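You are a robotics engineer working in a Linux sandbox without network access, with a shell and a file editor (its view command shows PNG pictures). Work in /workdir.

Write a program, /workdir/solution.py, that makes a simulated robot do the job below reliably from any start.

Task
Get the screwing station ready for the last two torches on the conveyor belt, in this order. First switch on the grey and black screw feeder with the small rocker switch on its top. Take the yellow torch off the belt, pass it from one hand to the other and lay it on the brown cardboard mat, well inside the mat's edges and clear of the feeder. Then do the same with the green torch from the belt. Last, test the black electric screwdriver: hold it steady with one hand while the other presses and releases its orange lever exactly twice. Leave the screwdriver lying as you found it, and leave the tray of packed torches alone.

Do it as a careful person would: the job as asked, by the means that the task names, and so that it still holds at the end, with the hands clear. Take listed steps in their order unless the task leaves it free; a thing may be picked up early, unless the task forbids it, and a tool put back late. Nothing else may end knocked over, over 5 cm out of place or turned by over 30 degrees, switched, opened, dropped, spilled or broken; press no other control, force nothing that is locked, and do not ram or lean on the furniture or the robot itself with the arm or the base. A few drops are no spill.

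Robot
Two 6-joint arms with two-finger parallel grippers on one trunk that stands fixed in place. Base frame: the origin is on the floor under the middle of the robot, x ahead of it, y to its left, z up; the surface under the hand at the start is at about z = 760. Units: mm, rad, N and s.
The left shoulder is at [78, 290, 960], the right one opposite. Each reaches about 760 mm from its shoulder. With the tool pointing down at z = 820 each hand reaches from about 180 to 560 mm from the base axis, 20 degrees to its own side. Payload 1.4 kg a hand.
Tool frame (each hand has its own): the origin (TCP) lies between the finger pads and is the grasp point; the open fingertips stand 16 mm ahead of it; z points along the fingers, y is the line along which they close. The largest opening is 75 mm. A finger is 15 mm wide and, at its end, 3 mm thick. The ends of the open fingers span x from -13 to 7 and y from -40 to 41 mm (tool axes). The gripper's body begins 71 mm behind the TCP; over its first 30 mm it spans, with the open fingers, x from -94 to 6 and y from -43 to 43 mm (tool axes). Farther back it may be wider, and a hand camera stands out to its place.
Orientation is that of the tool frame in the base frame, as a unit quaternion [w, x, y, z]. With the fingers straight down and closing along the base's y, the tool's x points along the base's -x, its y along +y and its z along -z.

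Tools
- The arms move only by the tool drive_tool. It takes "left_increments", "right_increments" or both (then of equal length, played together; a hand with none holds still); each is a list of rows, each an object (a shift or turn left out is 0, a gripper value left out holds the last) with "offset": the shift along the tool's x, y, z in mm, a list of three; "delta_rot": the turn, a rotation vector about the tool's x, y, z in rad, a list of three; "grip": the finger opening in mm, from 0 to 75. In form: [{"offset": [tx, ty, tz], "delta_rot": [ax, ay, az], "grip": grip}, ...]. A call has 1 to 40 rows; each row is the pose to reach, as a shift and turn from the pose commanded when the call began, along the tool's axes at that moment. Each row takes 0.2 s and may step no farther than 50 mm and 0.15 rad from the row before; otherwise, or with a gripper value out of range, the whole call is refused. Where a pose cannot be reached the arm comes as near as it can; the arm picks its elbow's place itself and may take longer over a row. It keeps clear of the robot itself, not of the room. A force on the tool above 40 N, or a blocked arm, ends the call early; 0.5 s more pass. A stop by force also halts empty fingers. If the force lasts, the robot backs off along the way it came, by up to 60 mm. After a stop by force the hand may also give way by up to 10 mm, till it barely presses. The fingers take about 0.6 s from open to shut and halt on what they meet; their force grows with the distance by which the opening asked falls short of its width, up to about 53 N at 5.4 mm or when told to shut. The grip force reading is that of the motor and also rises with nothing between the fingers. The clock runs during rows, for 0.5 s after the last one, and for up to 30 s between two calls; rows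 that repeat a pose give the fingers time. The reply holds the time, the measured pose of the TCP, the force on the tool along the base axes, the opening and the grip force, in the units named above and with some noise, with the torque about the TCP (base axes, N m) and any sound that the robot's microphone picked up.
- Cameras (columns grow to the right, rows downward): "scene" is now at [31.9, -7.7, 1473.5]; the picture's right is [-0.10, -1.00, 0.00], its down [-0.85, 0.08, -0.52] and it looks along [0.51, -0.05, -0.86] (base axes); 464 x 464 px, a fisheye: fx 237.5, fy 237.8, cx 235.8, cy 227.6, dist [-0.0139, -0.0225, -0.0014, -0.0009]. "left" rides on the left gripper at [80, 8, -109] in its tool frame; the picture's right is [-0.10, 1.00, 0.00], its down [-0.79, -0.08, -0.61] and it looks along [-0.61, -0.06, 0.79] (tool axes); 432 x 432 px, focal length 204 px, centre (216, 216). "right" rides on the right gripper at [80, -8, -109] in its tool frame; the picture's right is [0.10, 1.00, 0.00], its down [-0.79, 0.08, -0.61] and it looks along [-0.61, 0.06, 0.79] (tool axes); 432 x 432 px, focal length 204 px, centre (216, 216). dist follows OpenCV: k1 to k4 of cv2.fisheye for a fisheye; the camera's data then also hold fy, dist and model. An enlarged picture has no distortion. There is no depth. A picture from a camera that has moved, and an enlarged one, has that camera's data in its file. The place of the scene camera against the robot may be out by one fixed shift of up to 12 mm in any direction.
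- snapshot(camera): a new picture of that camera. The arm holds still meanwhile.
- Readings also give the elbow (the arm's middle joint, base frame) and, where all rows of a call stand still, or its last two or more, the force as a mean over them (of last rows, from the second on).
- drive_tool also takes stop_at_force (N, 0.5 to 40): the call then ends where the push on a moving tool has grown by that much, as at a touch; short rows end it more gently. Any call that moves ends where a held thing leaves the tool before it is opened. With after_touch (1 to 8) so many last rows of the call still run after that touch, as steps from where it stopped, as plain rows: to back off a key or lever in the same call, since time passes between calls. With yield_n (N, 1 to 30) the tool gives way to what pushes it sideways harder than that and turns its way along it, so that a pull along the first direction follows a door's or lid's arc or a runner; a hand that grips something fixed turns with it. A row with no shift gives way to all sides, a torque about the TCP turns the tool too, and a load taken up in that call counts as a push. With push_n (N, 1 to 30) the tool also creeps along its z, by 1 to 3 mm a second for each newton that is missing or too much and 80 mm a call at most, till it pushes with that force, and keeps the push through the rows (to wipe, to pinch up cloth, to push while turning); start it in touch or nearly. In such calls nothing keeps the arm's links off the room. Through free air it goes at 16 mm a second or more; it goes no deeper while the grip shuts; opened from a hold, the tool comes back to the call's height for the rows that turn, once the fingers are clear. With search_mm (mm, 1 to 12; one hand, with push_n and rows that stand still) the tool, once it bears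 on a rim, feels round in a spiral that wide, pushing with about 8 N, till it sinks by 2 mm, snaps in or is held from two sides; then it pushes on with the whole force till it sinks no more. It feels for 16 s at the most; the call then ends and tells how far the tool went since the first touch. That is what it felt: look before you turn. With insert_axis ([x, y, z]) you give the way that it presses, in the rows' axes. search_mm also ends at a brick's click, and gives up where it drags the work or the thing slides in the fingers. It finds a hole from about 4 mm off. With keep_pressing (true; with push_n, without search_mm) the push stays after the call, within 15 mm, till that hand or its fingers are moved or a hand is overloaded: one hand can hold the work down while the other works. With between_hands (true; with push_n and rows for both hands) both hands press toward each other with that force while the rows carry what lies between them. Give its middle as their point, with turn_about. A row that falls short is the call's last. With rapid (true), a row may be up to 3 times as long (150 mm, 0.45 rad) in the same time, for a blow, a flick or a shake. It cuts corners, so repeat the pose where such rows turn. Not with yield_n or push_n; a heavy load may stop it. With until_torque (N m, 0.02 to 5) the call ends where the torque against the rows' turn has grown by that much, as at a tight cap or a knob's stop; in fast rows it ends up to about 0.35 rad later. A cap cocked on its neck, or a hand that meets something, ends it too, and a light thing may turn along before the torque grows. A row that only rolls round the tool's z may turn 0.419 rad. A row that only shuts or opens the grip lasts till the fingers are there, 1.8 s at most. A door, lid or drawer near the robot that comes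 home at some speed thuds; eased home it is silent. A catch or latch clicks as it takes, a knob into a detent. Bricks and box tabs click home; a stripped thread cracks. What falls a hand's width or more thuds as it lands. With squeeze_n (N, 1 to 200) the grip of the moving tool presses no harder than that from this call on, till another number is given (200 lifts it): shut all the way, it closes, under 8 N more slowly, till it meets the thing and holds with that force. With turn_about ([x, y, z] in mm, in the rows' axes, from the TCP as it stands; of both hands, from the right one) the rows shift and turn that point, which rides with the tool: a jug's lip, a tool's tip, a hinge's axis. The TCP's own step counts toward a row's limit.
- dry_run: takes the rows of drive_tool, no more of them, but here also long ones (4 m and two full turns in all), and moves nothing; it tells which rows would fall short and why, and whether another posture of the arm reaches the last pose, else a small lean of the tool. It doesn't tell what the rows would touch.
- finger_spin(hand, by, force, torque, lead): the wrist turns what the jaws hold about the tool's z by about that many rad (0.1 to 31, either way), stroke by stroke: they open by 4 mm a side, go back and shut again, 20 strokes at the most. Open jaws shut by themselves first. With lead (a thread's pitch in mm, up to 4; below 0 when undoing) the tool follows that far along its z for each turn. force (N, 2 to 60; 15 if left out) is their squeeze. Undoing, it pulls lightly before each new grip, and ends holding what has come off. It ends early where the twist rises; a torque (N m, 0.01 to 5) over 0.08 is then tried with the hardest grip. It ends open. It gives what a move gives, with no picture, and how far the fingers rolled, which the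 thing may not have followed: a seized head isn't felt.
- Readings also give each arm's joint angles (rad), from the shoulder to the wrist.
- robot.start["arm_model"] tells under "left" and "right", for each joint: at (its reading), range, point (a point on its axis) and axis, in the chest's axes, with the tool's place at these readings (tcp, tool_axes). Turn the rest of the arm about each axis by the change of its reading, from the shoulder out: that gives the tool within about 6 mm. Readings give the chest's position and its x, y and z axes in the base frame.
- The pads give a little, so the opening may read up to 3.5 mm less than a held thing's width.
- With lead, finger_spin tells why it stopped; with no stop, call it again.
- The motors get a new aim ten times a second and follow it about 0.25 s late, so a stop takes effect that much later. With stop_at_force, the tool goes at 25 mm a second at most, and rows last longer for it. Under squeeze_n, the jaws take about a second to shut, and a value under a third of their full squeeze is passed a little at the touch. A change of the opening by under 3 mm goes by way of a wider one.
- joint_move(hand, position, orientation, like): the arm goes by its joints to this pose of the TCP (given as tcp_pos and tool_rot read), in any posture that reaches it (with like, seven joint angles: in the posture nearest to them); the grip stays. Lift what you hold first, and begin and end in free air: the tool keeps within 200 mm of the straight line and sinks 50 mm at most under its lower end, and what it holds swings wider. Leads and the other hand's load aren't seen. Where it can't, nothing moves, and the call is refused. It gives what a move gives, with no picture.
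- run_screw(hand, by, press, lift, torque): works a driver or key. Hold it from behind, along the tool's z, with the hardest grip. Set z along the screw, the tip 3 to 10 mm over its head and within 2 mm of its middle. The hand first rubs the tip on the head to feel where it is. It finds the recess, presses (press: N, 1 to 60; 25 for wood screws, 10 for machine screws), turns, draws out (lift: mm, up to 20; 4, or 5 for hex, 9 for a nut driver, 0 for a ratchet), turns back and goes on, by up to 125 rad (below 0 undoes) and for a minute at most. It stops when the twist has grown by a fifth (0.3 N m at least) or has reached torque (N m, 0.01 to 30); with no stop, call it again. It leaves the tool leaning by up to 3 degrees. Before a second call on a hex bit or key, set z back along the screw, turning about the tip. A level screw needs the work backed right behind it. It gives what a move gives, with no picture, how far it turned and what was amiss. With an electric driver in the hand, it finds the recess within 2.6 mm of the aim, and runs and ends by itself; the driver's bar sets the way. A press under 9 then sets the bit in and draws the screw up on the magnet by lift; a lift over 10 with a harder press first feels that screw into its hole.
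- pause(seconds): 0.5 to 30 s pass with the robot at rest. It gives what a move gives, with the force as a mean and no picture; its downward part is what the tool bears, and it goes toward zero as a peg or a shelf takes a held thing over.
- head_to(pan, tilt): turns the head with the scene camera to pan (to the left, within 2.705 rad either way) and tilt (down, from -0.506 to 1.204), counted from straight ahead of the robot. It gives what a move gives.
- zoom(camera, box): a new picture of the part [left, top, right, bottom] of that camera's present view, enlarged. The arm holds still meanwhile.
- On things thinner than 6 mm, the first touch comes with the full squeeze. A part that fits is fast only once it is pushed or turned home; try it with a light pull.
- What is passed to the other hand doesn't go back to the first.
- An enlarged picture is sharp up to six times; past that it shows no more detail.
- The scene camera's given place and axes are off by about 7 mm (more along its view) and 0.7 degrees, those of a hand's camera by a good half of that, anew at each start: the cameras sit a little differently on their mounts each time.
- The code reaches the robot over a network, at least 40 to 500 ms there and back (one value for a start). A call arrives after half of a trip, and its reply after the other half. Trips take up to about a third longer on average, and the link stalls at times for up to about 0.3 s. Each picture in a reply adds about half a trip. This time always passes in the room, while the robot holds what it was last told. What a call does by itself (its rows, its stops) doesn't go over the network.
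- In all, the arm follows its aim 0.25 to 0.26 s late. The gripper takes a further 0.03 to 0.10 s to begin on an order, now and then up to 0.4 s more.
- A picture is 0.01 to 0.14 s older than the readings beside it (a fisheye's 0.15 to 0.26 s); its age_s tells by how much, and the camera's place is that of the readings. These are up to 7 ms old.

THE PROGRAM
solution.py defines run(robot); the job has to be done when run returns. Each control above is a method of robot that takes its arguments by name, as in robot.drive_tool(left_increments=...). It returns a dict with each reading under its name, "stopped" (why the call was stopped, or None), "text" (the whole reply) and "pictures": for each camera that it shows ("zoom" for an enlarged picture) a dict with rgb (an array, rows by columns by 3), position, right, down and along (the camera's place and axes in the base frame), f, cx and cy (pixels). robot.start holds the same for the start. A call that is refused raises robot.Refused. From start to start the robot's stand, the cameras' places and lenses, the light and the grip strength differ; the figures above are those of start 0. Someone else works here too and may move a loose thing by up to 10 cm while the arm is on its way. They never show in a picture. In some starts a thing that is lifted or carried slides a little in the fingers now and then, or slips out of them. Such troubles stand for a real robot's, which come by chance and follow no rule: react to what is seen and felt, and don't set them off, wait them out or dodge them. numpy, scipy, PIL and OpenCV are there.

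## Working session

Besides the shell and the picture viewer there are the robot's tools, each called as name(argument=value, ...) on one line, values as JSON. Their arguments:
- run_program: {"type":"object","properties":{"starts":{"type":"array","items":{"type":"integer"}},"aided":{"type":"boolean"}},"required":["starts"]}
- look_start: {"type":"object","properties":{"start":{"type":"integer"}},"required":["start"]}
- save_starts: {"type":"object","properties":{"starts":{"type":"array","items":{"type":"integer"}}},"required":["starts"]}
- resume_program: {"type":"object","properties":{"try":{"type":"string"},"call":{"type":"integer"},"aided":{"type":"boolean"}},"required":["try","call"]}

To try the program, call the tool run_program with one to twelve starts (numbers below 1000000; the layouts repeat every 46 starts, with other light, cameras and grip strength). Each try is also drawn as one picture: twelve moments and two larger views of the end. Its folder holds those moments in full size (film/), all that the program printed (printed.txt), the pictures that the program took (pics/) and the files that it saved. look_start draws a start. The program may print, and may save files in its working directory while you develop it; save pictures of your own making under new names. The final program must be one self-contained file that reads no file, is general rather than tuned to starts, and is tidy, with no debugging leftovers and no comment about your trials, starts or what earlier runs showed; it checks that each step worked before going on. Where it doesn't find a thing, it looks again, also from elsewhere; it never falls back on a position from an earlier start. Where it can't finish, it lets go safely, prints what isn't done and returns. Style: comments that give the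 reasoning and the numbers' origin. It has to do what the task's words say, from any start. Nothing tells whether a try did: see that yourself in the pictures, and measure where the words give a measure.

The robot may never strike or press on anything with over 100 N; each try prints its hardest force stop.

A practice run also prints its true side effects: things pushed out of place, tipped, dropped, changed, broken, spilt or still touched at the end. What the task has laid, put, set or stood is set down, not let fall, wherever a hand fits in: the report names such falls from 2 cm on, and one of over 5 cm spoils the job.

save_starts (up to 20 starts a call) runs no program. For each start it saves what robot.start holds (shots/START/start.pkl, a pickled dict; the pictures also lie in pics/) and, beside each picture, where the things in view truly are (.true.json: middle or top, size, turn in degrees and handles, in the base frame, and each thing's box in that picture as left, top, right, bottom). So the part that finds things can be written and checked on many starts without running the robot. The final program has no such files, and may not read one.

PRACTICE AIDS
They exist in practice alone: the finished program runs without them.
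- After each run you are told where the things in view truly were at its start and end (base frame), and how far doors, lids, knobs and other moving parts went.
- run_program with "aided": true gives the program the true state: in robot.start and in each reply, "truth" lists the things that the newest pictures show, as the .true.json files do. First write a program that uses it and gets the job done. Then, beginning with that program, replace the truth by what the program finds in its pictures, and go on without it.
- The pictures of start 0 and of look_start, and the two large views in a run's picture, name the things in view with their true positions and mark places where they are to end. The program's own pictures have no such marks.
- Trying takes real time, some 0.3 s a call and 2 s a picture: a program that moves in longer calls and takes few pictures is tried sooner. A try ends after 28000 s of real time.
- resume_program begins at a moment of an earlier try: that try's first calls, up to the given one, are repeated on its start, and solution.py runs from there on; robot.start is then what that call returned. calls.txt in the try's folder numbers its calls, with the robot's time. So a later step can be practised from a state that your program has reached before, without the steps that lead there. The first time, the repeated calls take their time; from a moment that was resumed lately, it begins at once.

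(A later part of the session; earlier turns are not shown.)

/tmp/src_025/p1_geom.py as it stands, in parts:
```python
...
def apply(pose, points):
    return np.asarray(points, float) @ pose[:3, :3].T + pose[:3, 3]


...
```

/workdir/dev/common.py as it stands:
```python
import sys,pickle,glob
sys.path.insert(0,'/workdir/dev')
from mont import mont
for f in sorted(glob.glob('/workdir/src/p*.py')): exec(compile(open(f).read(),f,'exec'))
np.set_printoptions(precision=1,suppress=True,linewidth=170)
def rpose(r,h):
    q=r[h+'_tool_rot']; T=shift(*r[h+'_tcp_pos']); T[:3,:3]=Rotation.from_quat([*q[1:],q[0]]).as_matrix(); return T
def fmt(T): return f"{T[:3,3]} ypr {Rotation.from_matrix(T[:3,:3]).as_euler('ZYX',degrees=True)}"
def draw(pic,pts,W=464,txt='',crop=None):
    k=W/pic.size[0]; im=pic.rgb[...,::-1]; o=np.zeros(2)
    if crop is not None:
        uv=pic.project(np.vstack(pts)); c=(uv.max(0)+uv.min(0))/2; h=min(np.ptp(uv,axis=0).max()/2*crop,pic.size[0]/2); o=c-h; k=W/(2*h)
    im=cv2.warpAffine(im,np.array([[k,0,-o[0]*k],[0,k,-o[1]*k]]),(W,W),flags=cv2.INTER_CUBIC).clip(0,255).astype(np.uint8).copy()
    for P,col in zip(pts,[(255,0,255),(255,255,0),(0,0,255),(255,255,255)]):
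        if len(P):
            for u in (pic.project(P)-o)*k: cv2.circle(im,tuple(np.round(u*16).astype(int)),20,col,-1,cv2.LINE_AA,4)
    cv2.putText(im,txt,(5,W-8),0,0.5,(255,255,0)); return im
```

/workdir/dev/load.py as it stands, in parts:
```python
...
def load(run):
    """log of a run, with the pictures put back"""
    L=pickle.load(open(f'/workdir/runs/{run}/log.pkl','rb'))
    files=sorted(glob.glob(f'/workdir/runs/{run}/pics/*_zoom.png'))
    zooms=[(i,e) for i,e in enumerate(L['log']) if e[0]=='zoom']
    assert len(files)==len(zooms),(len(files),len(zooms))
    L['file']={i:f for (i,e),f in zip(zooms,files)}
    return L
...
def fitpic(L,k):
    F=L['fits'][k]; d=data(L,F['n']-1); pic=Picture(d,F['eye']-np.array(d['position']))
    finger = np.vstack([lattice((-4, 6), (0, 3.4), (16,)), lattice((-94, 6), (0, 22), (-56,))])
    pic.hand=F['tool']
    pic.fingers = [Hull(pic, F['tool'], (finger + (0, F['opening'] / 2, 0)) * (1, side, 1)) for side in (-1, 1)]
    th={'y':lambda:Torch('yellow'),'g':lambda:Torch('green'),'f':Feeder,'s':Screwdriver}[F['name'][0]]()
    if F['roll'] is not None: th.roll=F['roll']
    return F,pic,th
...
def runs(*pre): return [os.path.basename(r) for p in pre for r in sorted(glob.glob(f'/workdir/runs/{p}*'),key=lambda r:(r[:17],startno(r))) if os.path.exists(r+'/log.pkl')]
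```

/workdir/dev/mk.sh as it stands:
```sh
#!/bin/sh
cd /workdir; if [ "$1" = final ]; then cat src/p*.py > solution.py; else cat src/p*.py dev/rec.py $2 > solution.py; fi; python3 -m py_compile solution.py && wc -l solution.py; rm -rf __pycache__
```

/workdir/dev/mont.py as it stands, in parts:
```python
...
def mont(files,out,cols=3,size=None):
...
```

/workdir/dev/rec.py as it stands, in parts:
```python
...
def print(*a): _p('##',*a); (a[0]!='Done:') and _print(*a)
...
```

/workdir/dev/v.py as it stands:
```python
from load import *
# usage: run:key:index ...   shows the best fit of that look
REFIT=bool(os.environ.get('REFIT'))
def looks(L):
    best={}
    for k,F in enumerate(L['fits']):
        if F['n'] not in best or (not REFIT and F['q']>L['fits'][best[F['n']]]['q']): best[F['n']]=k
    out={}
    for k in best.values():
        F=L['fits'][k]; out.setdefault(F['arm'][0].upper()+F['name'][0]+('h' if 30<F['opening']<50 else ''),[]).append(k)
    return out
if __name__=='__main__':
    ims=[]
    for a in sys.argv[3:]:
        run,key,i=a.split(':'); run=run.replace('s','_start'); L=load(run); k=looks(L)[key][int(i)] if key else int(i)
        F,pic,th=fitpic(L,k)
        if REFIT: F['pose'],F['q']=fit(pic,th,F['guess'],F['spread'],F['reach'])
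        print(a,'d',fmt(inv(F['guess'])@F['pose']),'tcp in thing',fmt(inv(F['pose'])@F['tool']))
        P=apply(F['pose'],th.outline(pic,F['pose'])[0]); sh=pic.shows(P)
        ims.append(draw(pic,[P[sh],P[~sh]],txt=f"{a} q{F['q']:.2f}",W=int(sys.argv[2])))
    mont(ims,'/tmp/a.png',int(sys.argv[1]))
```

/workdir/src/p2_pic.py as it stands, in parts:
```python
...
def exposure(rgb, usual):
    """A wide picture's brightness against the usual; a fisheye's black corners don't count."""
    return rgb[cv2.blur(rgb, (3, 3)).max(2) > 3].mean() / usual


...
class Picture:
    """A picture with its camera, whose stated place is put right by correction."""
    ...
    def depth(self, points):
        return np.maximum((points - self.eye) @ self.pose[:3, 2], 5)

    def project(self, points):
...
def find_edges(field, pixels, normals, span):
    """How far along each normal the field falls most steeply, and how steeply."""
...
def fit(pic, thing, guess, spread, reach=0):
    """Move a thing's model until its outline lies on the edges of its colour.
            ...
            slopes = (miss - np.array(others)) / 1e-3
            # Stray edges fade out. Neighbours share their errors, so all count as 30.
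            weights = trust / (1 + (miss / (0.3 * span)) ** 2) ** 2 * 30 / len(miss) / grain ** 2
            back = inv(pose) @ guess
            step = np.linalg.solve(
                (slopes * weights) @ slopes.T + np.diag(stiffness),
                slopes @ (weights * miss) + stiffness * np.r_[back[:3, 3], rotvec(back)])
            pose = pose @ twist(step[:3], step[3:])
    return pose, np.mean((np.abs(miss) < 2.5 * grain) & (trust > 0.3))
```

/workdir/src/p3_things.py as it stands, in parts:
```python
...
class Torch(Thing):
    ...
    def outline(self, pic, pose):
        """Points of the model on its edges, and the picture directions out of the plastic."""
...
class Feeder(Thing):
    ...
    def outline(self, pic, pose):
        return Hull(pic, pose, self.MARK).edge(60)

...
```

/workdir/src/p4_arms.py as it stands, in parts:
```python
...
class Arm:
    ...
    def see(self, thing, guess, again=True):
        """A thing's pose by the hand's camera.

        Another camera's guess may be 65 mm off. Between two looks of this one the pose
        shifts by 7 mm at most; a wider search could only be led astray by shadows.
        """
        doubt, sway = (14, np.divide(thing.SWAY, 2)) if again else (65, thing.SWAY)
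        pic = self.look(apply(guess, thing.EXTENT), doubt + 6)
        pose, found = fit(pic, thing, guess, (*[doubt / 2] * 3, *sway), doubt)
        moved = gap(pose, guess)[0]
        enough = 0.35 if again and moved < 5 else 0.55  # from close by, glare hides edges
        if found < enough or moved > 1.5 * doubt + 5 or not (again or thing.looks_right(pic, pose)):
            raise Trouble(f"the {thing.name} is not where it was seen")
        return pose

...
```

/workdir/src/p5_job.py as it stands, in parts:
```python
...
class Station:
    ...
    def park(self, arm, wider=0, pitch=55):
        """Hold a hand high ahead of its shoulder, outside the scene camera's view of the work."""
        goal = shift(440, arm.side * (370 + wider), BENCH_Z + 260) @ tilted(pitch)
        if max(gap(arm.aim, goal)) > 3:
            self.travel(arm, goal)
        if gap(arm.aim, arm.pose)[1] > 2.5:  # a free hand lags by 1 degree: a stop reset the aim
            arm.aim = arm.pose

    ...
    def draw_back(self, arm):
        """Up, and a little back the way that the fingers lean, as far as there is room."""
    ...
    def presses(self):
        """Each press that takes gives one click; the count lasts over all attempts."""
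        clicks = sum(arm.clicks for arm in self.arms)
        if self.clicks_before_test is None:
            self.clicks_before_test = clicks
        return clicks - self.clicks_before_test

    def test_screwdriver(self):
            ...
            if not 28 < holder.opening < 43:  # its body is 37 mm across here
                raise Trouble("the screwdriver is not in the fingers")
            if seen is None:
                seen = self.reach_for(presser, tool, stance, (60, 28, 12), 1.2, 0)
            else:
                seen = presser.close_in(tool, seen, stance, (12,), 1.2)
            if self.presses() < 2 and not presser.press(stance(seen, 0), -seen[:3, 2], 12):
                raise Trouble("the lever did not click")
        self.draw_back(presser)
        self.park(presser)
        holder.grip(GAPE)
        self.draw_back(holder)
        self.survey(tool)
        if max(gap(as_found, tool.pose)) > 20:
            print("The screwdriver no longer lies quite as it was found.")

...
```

run_program(starts=[104,105,106])

```text
start 104: the program ran to its end; ended at 317 s after 237 calls; force stops 0; side effects: none; picture: runs/026_start104/film.png
truly, at the start (base frame, mm): unscrewed torch middle [603.0, 50.0, 782.0], turned -90.0 degrees; taped cardboard mat top [385.0, 70.0, 762.0], turned -90.0 degrees; unscrewed torch middle [604.0, 170.0, 782.0], turned -90.0 degrees; electric screwdriver middle [326.0, -243.0, 782.0], turned -165.0 degrees; screwdriver lever middle [314.0, -246.0, 799.0], turned to -0.0 degrees (shut 0.0, open 4.0); torch plug slider middle [300.0, 253.0, 861.0], slid to 0.0 (shut 0.0, open 16.0); spare bit middle [327.0, -475.0, 766.0], turned 173.0 degrees; bit box middle [340.0, -475.0, 771.0], turned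 -94.0 degrees; spare bit middle [340.0, -475.0, 766.0], turned 176.0 degrees; spare bit middle [353.0, -475.0, 766.0], turned 179.0 degrees; torch switch middle [386.0, 254.0, 873.0], slid to -0.0 (shut 0.0, open 5.0); screwdriver cord middle [267.0, -601.0, 766.0]; screwed torch middle [363.0, 258.0, 853.0], turned 92.0 degrees; screwdriver bit middle [293.0, -115.0, 781.0], turned to -0.0 degrees (shut 0.0, open 360.0); count slip middle [370.0, -580.0, 761.0], its own corners [[323.0, -536.0, 760.0], [313.0, -609.0, 760.0], [417.0, -624.0, 760.0], [427.0, -551.0, 760.0]], 100% lying open; feeder plug middle [509.0, -470.0, 845.0], turned -90.0 degrees
truly, at the end (base frame, mm): feeder power switch middle [521.0, -207.0, 904.0], turned to 12.0 degrees (shut -12.0, open 12.0); unscrewed torch middle [388.0, 23.0, 785.0], turned 94.0 degrees; taped cardboard mat top [385.0, 70.0, 762.0], turned -90.0 degrees; unscrewed torch middle [389.0, 117.0, 785.0], turned 94.0 degrees; electric screwdriver middle [327.0, -243.0, 782.0], turned -165.0 degrees; screwdriver lever middle [314.0, -246.0, 799.0], turned to -0.0 degrees (shut 0.0, open 4.0); feeder plug middle [509.0, -470.0, 845.0], turned -90.0 degrees; torch switch middle [386.0, 254.0, 873.0], slid to -0.0 (shut 0.0, open 5.0); screwed torch middle [363.0, 354.0, 834.0], turned 86.0 degrees; screwed torch middle [316.0, 496.0, 874.0], turned 118.0 degrees; screw box middle [419.0, -343.0, 790.0], turned -88.0 degrees; screwed torch middle [326.0, 394.0, 826.0], turned -61.0 degrees; screwed torch middle [363.0, 258.0, 853.0], turned 92.0 degrees; screwed torch middle [310.0, 446.0, 835.0], turned 105.0 degrees; direction switch middle [335.0, -314.0, 795.0], slid to 0.0 (shut 0.0, open 6.0); feeder cord middle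 [495.0, -371.0, 771.0]
truly, parts that move: screwdriver lever turns from 0 (shut) to 4 (open) degrees: -0 at the start, -0 to 3.6 on the way, -0 at the end; torch plug slider slides from 0 (shut) to 16 (open) mm: 0 at the start, 0 to 0 on the way, 0 at the end; torch switch slides from 0 (shut) to 5 (open) mm: -0 at the start, -0 to -0 on the way, -0 at the end; screwdriver bit turns from 0 (shut) to 360 (open) degrees: -0 at the start, -0 to 39094.6 on the way, 39094.6 at the end; feeder power switch turns from -12 (shut) to 12 (open) degrees: -12 at the start, -12 to 12 on the way, 12 at the end; direction switch slides from 0 (shut) to 6 (open) mm: 0 at the start, 0 to 0 on the way, 0 at the end
Trouble (switch on the feeder): the feeder's switch is not quite where it was seen
Trouble (pass and lay the green torch): the green torch is not quite where it was seen
Trouble (test the screwdriver): the screwdriver is not quite where it was seen

start 105: the program ran to its end; ended at 351 s after 254 calls; force stops 0; side effects: none; picture: runs/026_start105/film.png
truly, at the start (base frame, mm): feeder power switch middle [571.0, -157.0, 904.0], turned to -12.0 degrees (shut -12.0, open 12.0); unscrewed torch middle [653.0, 100.0, 782.0], turned -90.0 degrees; taped cardboard mat top [435.0, 120.0, 762.0], turned -90.0 degrees; unscrewed torch middle [654.0, 220.0, 782.0], turned -90.0 degrees; electric screwdriver middle [376.0, -193.0, 782.0], turned -165.0 degrees; screwdriver lever middle [364.0, -196.0, 799.0], turned to -0.0 degrees (shut 0.0, open 4.0); screwdriver bit middle [343.0, -65.0, 781.0], turned to -0.0 degrees (shut 0.0, open 360.0); torch plug slider middle [350.0, 303.0, 861.0], slid to 0.0 (shut 0.0, open 16.0); screwed torch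 middle [413.0, 308.0, 853.0], turned 92.0 degrees; screw feeder middle [508.0, -108.0, 832.0], turned -94.0 degrees; screwed torch middle [379.0, 352.0, 824.0], turned -63.0 degrees; screw box middle [469.0, -293.0, 790.0], turned -88.0 degrees; screwed torch middle [425.0, 327.0, 791.0], turned -88.0 degrees; screwed torch middle [377.0, 381.0, 788.0], turned -88.0 degrees; screwed torch middle [413.0, 404.0, 834.0], turned 86.0 degrees; spare bit middle [377.0, -425.0, 766.0], turned 173.0 degrees
truly, at the end (base frame, mm): feeder power switch middle [571.0, -157.0, 904.0], turned to 12.0 degrees (shut -12.0, open 12.0); unscrewed torch middle [426.0, 73.0, 785.0], turned 92.0 degrees; taped cardboard mat top [435.0, 120.0, 762.0], turned -90.0 degrees; unscrewed torch middle [436.0, 166.0, 785.0], turned 91.0 degrees; electric screwdriver middle [376.0, -193.0, 782.0], turned -165.0 degrees; screwdriver lever middle [363.0, -196.0, 799.0], turned to -0.0 degrees (shut 0.0, open 4.0); screwed torch middle [413.0, 404.0, 834.0], turned 86.0 degrees; screwed torch middle [366.0, 546.0, 874.0], turned 118.0 degrees; screwed torch middle [376.0, 444.0, 826.0], turned -61.0 degrees; screwed torch middle [360.0, 496.0, 835.0], turned 105.0 degrees; screwed torch middle [413.0, 308.0, 853.0], turned 92.0 degrees; screwed torch middle [379.0, 352.0, 824.0], turned -63.0 degrees; torch plug slider middle [350.0, 303.0, 861.0], slid to 0.0 (shut 0.0, open 16.0); screwed torch middle [415.0, 438.0, 788.0], turned -89.0 degrees; screwed torch middle [374.0, 563.0, 833.0], turned -79.0 degrees; feeder plug middle [559.0, -420.0, 845.0], turned -90.0 degrees
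truly, parts that move: feeder power switch turns from -12 (shut) to 12 (open) degrees: -12 at the start, -12 to 12 on the way, 12 at the end; screwdriver lever turns from 0 (shut) to 4 (open) degrees: -0 at the start, -0 to 3.6 on the way, -0 at the end; screwdriver bit turns from 0 (shut) to 360 (open) degrees: -0 at the start, -0 to 28244.5 on the way, 28244.5 at the end; torch plug slider slides from 0 (shut) to 16 (open) mm: 0 at the start, 0 to 0 on the way, 0 at the end; torch switch slides from 0 (shut) to 5 (open) mm: -0 at the start, -0 to -0 on the way, -0 at the end; direction switch slides from 0 (shut) to 6 (open) mm: 0 at the start, 0 to 0 on the way, 0 at the end
Trouble (switch on the feeder): the feeder's switch is not quite where it was seen
Trouble (pass and lay the yellow torch): the yellow torch is not quite where it was seen
Trouble (test the screwdriver): the screwdriver is not quite where it was seen
Trouble (test the screwdriver): the screwdriver is not where it was seen

start 106: the program ran to its end; ended at 335 s after 241 calls; force stops 0; side effects: none; picture: runs/026_start106/film.png
truly, at the start (base frame, mm): feeder power switch middle [521.0, -157.0, 904.0], turned to -12.0 degrees (shut -12.0, open 12.0); unscrewed torch middle [603.0, 100.0, 782.0], turned -90.0 degrees; taped cardboard mat top [385.0, 120.0, 762.0], turned -90.0 degrees; unscrewed torch middle [604.0, 220.0, 782.0], turned -90.0 degrees; electric screwdriver middle [326.0, -193.0, 782.0], turned -165.0 degrees; screwdriver lever middle [314.0, -196.0, 799.0], turned to -0.0 degrees (shut 0.0, open 4.0); spare bit middle [327.0, -425.0, 766.0], turned 173.0 degrees; bit box middle [340.0, -425.0, 771.0], turned -94.0 degrees; spare bit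 middle [340.0, -425.0, 766.0], turned 176.0 degrees; spare bit middle [353.0, -425.0, 766.0], turned 179.0 degrees; screwdriver cord middle [267.0, -551.0, 766.0]; torch plug slider middle [300.0, 303.0, 861.0], slid to 0.0 (shut 0.0, open 16.0); screwdriver bit middle [293.0, -65.0, 781.0], turned to -0.0 degrees (shut 0.0, open 360.0); count slip middle [370.0, -530.0, 761.0], its own corners [[323.0, -486.0, 760.0], [313.0, -559.0, 760.0], [417.0, -574.0, 760.0], [427.0, -501.0, 760.0]], 100% lying open; torch switch middle [386.0, 304.0, 873.0], slid to -0.0 (shut 0.0, open 5.0); screwed torch middle [363.0, 308.0, 853.0], turned 92.0 degrees
truly, at the end (base frame, mm): feeder power switch middle [521.0, -157.0, 904.0], turned to 12.0 degrees (shut -12.0, open 12.0); unscrewed torch middle [379.0, 84.0, 785.0], turned 87.0 degrees; taped cardboard mat top [385.0, 120.0, 762.0], turned -90.0 degrees; unscrewed torch middle [403.0, 185.0, 785.0], turned 103.0 degrees; electric screwdriver middle [327.0, -193.0, 781.0], turned -165.0 degrees; screwdriver lever middle [314.0, -197.0, 799.0], turned to -0.0 degrees (shut 0.0, open 4.0); torch switch middle [386.0, 304.0, 873.0], slid to -0.0 (shut 0.0, open 5.0); feeder plug middle [509.0, -420.0, 845.0], turned -90.0 degrees; screwed torch middle [363.0, 308.0, 853.0], turned 92.0 degrees; screwed torch middle [363.0, 404.0, 834.0], turned 86.0 degrees; torch plug slider middle [300.0, 303.0, 861.0], slid to 0.0 (shut 0.0, open 16.0); screwed torch middle [329.0, 352.0, 824.0], turned -63.0 degrees; screwed torch middle [375.0, 327.0, 791.0], turned -88.0 degrees; screwed torch middle [326.0, 444.0, 826.0], turned -61.0 degrees; screw box middle [420.0, -293.0, 790.0], turned -88.0 degrees; screwed torch middle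 [365.0, 438.0, 788.0], turned -89.0 degrees
truly, parts that move: feeder power switch turns from -12 (shut) to 12 (open) degrees: -12 at the start, -12 to 12 on the way, 12 at the end; screwdriver lever turns from 0 (shut) to 4 (open) degrees: -0 at the start, -0 to 3.6 on the way, -0 at the end; torch plug slider slides from 0 (shut) to 16 (open) mm: 0 at the start, 0 to 0 on the way, 0 at the end; screwdriver bit turns from 0 (shut) to 360 (open) degrees: -0 at the start, -0 to 28030.6 on the way, 28030.6 at the end; torch switch slides from 0 (shut) to 5 (open) mm: -0 at the start, -0 to -0 on the way, -0 at the end; direction switch slides from 0 (shut) to 6 (open) mm: 0 at the start, 0 to 0 on the way, 0 at the end
Trouble (pass and lay the yellow torch): the yellow torch is not quite where it was seen
Trouble (pass and lay the yellow torch): the yellow torch is not quite where it was seen
Trouble (test the screwdriver): the screwdriver is not quite where it was seen
```

```bash
cd /workdir && grep -hE "MOVE|offset|Trouble" runs/026_start105/dbg.txt | cut -c1-120; grep -E "screwd q|click|grip left|Trouble" runs/026_start105/dbg.txt | tail -24 | cut -c1-170; for s in 104 105 106; do grep -c click runs/026_start$s/dbg.txt; done
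```

```text
  9   8.7 MOVE feeder's switch [-33.3  -9.7]
 15  16.1 offset right [-2.2 14.1  0. ]
 15  16.1 ## Trouble (switch on the feeder): the feeder's switch is not quite where it was seen
 21  23.6 offset right [-7.1 13.5  0. ]
 46  49.5 offset left [-7.1 13.5  0. ]
 50  53.0 MOVE yellow torch [-49.9 -64.7]
 57  67.2 offset left [-3.5 18.7  0. ]
 57  67.2 ## Trouble (pass and lay the yellow torch): the yellow torch is not quite where it was seen
 63  77.6 offset left [-11.1  13.5   0. ]
111 148.1 offset right [-17.3   8.4   0. ]
114 151.2 MOVE green torch [18.5 13.9]
116 158.5 offset left [ 4.4 17.4  0. ]
163 228.5 offset right [-19.7   7.7   0. ]
165 228.5 MOVE screwdriver [-13.   49.9]
172 244.2 offset left [-1.1 15.6  0. ]
172 244.2 ## Trouble (test the screwdriver): the screwdriver is not quite where it was seen
178 253.8 offset left [-3.2 19.9  0. ]
185 261.7 ## Trouble (test the screwdriver): the screwdriver is not where it was seen
197 282.6 offset left [ 0.5 18.7  0. ]
215 301.2 offset right [0.5 4.3 0. ]
 57  67.2 ## Trouble (pass and lay the yellow torch): the yellow torch is not quite where it was seen
 71  86.9 grip left (0,) 40.5 [592.6  92.  793.3] F [-1.1  0.3  2.1]
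 86 110.4 grip left (62,) 62.6 [412.  156.6 888.5] F [-3.2  1.1 -0.8]
124 167.7 grip left (0,) 40.7 [595.1 214.9 794.1] F [ 3.  -1.4  0.8]
140 192.6 grip left (62,) 61.6 [380.1 184.2 902. ] F [-2.2  1.1 -0.6]
167 236.8   fit 27 l screwd q 0.96  [ 372.7 -205.3  809.9][104.3   3.3 -41.2] d [-51.3 -21.8  18.1][ 1.2  3.3 -0.5]
172 244.2 ## Trouble (test the screwdriver): the screwdriver is not quite where it was seen
178 253.8   fit 28 l screwd q 0.96  [ 374.9 -209.5  807.8][104.3   3.7 -41.8] d [ -4.7 -17.4  19.3][ 1.4  3.5 -1.5]
180 256.5   fit 29 l screwd q 0.85  [ 374.4 -210.   804.9][104.7   5.2 -43.1] d [-0.3  2.4 -1.8][ 1.3  0.8 -1.4]
185 261.7   fit 30 l screwd q 0.53  [ 371.  -208.7  800.3][104.2   4.8 -42.8] d [ 2.6  5.1 -1.2][-0.7  0.1  0.4]
185 261.7 ## Trouble (test the screwdriver): the screwdriver is not where it was seen
197 282.6   fit 31 l screwd q 0.95  [ 373.2 -209.1  804.5][104.3   3.8 -42.1] d [  2.1 -12.4  19.3][ 1.4  3.7 -1. ]
199 284.3   fit 32 l screwd q 0.84  [ 372.6 -210.1  802.9][104.3   4.3 -42.4] d [-0.7  1.7 -0.7][ 0.3  0.3 -0.3]
201 286.4   fit 33 l screwd q 0.62  [ 370.5 -209.7  800.9][104.1   5.2 -40.5] d [ 1.   2.8 -0.1][0.4 0.8 1.9]
206 290.6   fit 34 l screwd q 0.57  [ 368.8 -209.4  800.3][103.5   4.5 -39.5] d [0.8 1.5 0.6][-0.9 -0.1  1. ]
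210 293.6   fit 35 l screwd q 0.67  [ 368.5 -210.2  800.8][103.4   4.7 -37.8] d [-0.8  0.1  0.7][0.  0.2 1.7]
212 296.4 grip left (0,) 36.3 [ 352.7 -142.6  796.9] F [ 0.9 -2.2 -1.3]
215 301.2   fit 36 r screwd q 1.00  [ 373.3 -194.6  763.7][104.6   1.4 -37.2] d [ 8.8 25.8 -1.5][-0.   1.7  3.8]
217 303.0   fit 37 r screwd q 0.99  [ 376.1 -194.6  762.9][104.7   1.1 -35.7] d [-0.7 -1.7 -2.3][-0.1 -0.3  1.5]
220 305.6   fit 38 r screwd q 0.97  [ 376.6 -194.9  764.3][104.6   1.3 -34.5] d [-0.4 -1.1  0.9][0.1 0.2 1.2]
227 314.0 TEXT ['heard: click']
235 321.4   fit 39 r screwd q 0.99  [ 376.1 -195.3  764.8][104.6   1.4 -33.8] d [-0.3  0.2  0.7][0.1 0.1 0.8]
242 329.9 TEXT ['heard: click']
249 341.4 grip left (62,) 62.3 [ 351.9 -142.7  796.9] F [ 1.5 -1.4 -0.3]
3
3
3
```

```bash
cd /workdir && cat > dev/q4.py <<'EOF'
from load import *
from v import looks
ims=[]
for run in runs('023','025','026'):
    L=load(run); ks=looks(L)['Ls']; k=min(ks[2:],key=lambda k:L['fits'][k]['q']); F,pic,th=fitpic(L,k)
    dim=min(1,exposure(Picture(L['start']['pictures']['left']).rgb,60)); pic.rgb=pic.rgb/dim
    pose,q=fit(pic,th,F['guess'],F['spread'],F['reach'])
    P,N=th.outline(pic,pose); grain=max(.7,th.GRAIN*pic.f/pic.depth(pose[:3,3])); px=pic.project(apply(pose,P))
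    off,fall=find_edges(th.field(pic.rgb),px,N,4*grain); ring=P[:,0]>100; ok=(abs(off)<2.5*grain)&(fall>8)
    print(run,'q %.2f'%q,'grain %.1f'%grain,'ring ok %.2f weak %.2f off %.1f'%(ok[ring].mean(),(fall[ring]<8).mean(),np.median(off[ring])),'lever ok %.2f weak %.2f medfall %.0f'%(ok[~ring].mean(),(fall[~ring]<8).mean(),np.median(fall[~ring])))
    if q<.72 and len(ims)<3: W=apply(pose,P); ims.append(draw(pic,[W[ok],W[~ok]],txt=run,W=420,crop=1.2))
mont(ims,'/tmp/a.png',3)
EOF
python3 dev/q4.py
```

```text
023_start36 q 0.74 grain 0.7 ring ok 0.69 weak 0.11 off -0.2 lever ok 0.84 weak 0.03 medfall 21
023_start37 q 0.74 grain 0.7 ring ok 0.67 weak 0.11 off -0.3 lever ok 0.87 weak 0.00 medfall 17
023_start38 q 0.66 grain 0.7 ring ok 0.69 weak 0.11 off -0.2 lever ok 0.65 weak 0.16 medfall 17
023_start39 q 0.75 grain 0.7 ring ok 0.69 weak 0.11 off 0.0 lever ok 0.81 weak 0.00 medfall 17
023_start40 q 0.72 grain 0.7 ring ok 0.69 weak 0.09 off -0.5 lever ok 0.77 weak 0.03 medfall 20
023_start41 q 0.66 grain 0.7 ring ok 0.69 weak 0.11 off 0.2 lever ok 0.55 weak 0.19 medfall 13
023_start42 q 0.76 grain 0.7 ring ok 0.73 weak 0.11 off -0.5 lever ok 0.81 weak 0.00 medfall 26
023_start43 q 0.55 grain 0.7 ring ok 0.67 weak 0.11 off -0.1 lever ok 0.42 weak 0.39 medfall 10
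023_start44 q 0.71 grain 0.7 ring ok 0.64 weak 0.11 off 0.1 lever ok 0.74 weak 0.00 medfall 15
023_start45 q 0.67 grain 0.7 ring ok 0.69 weak 0.11 off 0.1 lever ok 0.65 weak 0.19 medfall 15
025_start101 q 0.74 grain 0.7 ring ok 0.71 weak 0.11 off -0.0 lever ok 0.87 weak 0.00 medfall 21
025_start102 q 0.63 grain 0.7 ring ok 0.64 weak 0.11 off 0.1 lever ok 0.52 weak 0.06 medfall 19
025_start103 q 0.75 grain 0.7 ring ok 0.76 weak 0.09 off -0.1 lever ok 0.77 weak 0.00 medfall 24
026_start104 q 0.61 grain 0.8 ring ok 0.67 weak 0.11 off 0.1 lever ok 0.55 weak 0.13 medfall 15
026_start105 q 0.53 grain 0.7 ring ok 0.60 weak 0.11 off -0.0 lever ok 0.45 weak 0.16 medfall 12
026_start106 q 0.75 grain 0.7 ring ok 0.67 weak 0.11 off -0.6 lever ok 0.87 weak 0.03 medfall 17
```

View /tmp/a.png

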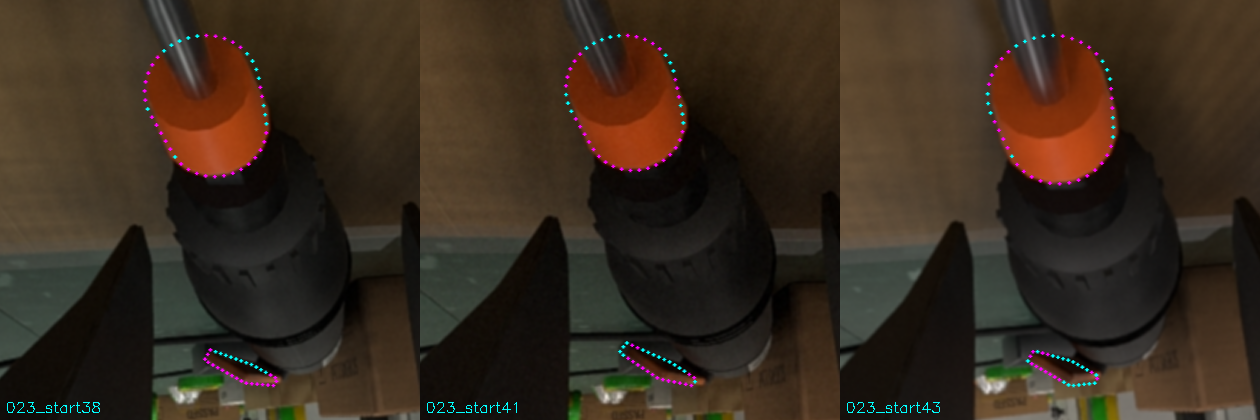

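```bash
cd /workdir && python3 - <<'EOF'
import sys; sys.path.insert(0,'dev'); from ed import *
sub('p2','''    return pose, np.mean((np.abs(miss) < 2.5 * grain) & (trust > 0.3))
''','''    grains = np.maximum(grain, thing.GRAIN * pic.f / pic.depth(apply(pose, points)))  # near parts
    return pose, np.mean((np.abs(miss) < 2.5 * grains) & (trust > 0.3))
''')
sub('p4','again and moved < 5 else','again and moved < 7 else')
EOF
cat > dev/q5.py <<'EOF'
from load import *
from v import looks
from multiprocessing import Pool
def one(run):
    L=load(run); out=[]
    for key,ks in looks(L).items():
        for k in ks:
            F,pic,th=fitpic(L,k); pic.rgb=pic.rgb/min(1,exposure(Picture(L['start']['pictures'][F['arm']]).rgb,60))
            p,q=fit(pic,th,F['guess'],F['spread'],F['reach']); out.append((key+str(F['reach']),F['q'],q))
    return out
if __name__=='__main__':
    with Pool(2) as p: R=sum(p.map(one,runs('023','025','026')),[])
    for key in sorted({r[0] for r in R}):
        A=np.array([r[1:] for r in R if r[0]==key]); print(key,len(A),'min %.2f -> %.2f'%tuple(A.min(0)),'median %.2f -> %.2f'%tuple(np.median(A,0)))
EOF
python3 dev/q5.py; sed -i 's/r\[4\]<6/r[4]<7/g' dev/q3.py; python3 dev/q3.py | head -2
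```

```text
Lg14 35 min 0.92 -> 0.94 median 0.96 -> 0.97
Lg65 17 min 0.86 -> 0.87 median 0.95 -> 0.96
Lgh0 32 min 0.89 -> 0.93 median 0.97 -> 0.98
Ls14 50 min 0.53 -> 0.71 median 0.77 -> 0.87
Ls65 20 min 0.94 -> 0.94 median 0.97 -> 0.96
Ly14 38 min 0.89 -> 0.92 median 0.97 -> 0.97
Ly65 19 min 0.60 -> 0.64 median 0.93 -> 0.97
Lyh0 32 min 0.93 -> 0.95 median 1.00 -> 1.00
Rf14 66 min 1.00 -> 1.00 median 1.00 -> 1.00
Rf65 18 min 1.00 -> 1.00 median 1.00 -> 1.00
Rg14 34 min 0.81 -> 0.84 median 0.90 -> 0.95
Rg65 16 min 0.75 -> 0.75 median 0.89 -> 0.90
Rgh0 32 min 0.89 -> 0.94 median 0.97 -> 1.00
Rs14 55 min 0.93 -> 0.96 median 0.99 -> 0.99
Rs65 16 min 0.98 -> 0.98 median 1.00 -> 1.00
Ry14 34 min 0.67 -> 0.72 median 0.92 -> 0.96
Ry65 16 min 0.79 -> 0.81 median 0.86 -> 0.87
Ryh0 32 min 0.87 -> 0.96 median 0.97 -> 1.00
388 []
wrong 362 accepted old 44 extra new 8
```

```bash
cd /workdir && python3 - <<'EOF'
import sys; sys.path.insert(0,'dev'); from ed import *
sub('p5','''        self.draw_back(presser)
        self.park(presser)
''','''        if self.presses() > 2:
            print(f"The lever clicked {self.presses()} times instead of twice.")
        self.draw_back(presser)
        self.park(presser)
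''')
EOF
sh dev/mk.sh; grep -c click runs/026_start105/calls.txt; sed -n 225,229p runs/026_start105/calls.txt | cut -c1-200
```

```text
1447 solution.py
0
225 311.6 s drive_tool
226 312.8 s drive_tool
227 314.0 s drive_tool
228 315.2 s drive_tool
229 316.4 s drive_tool
```

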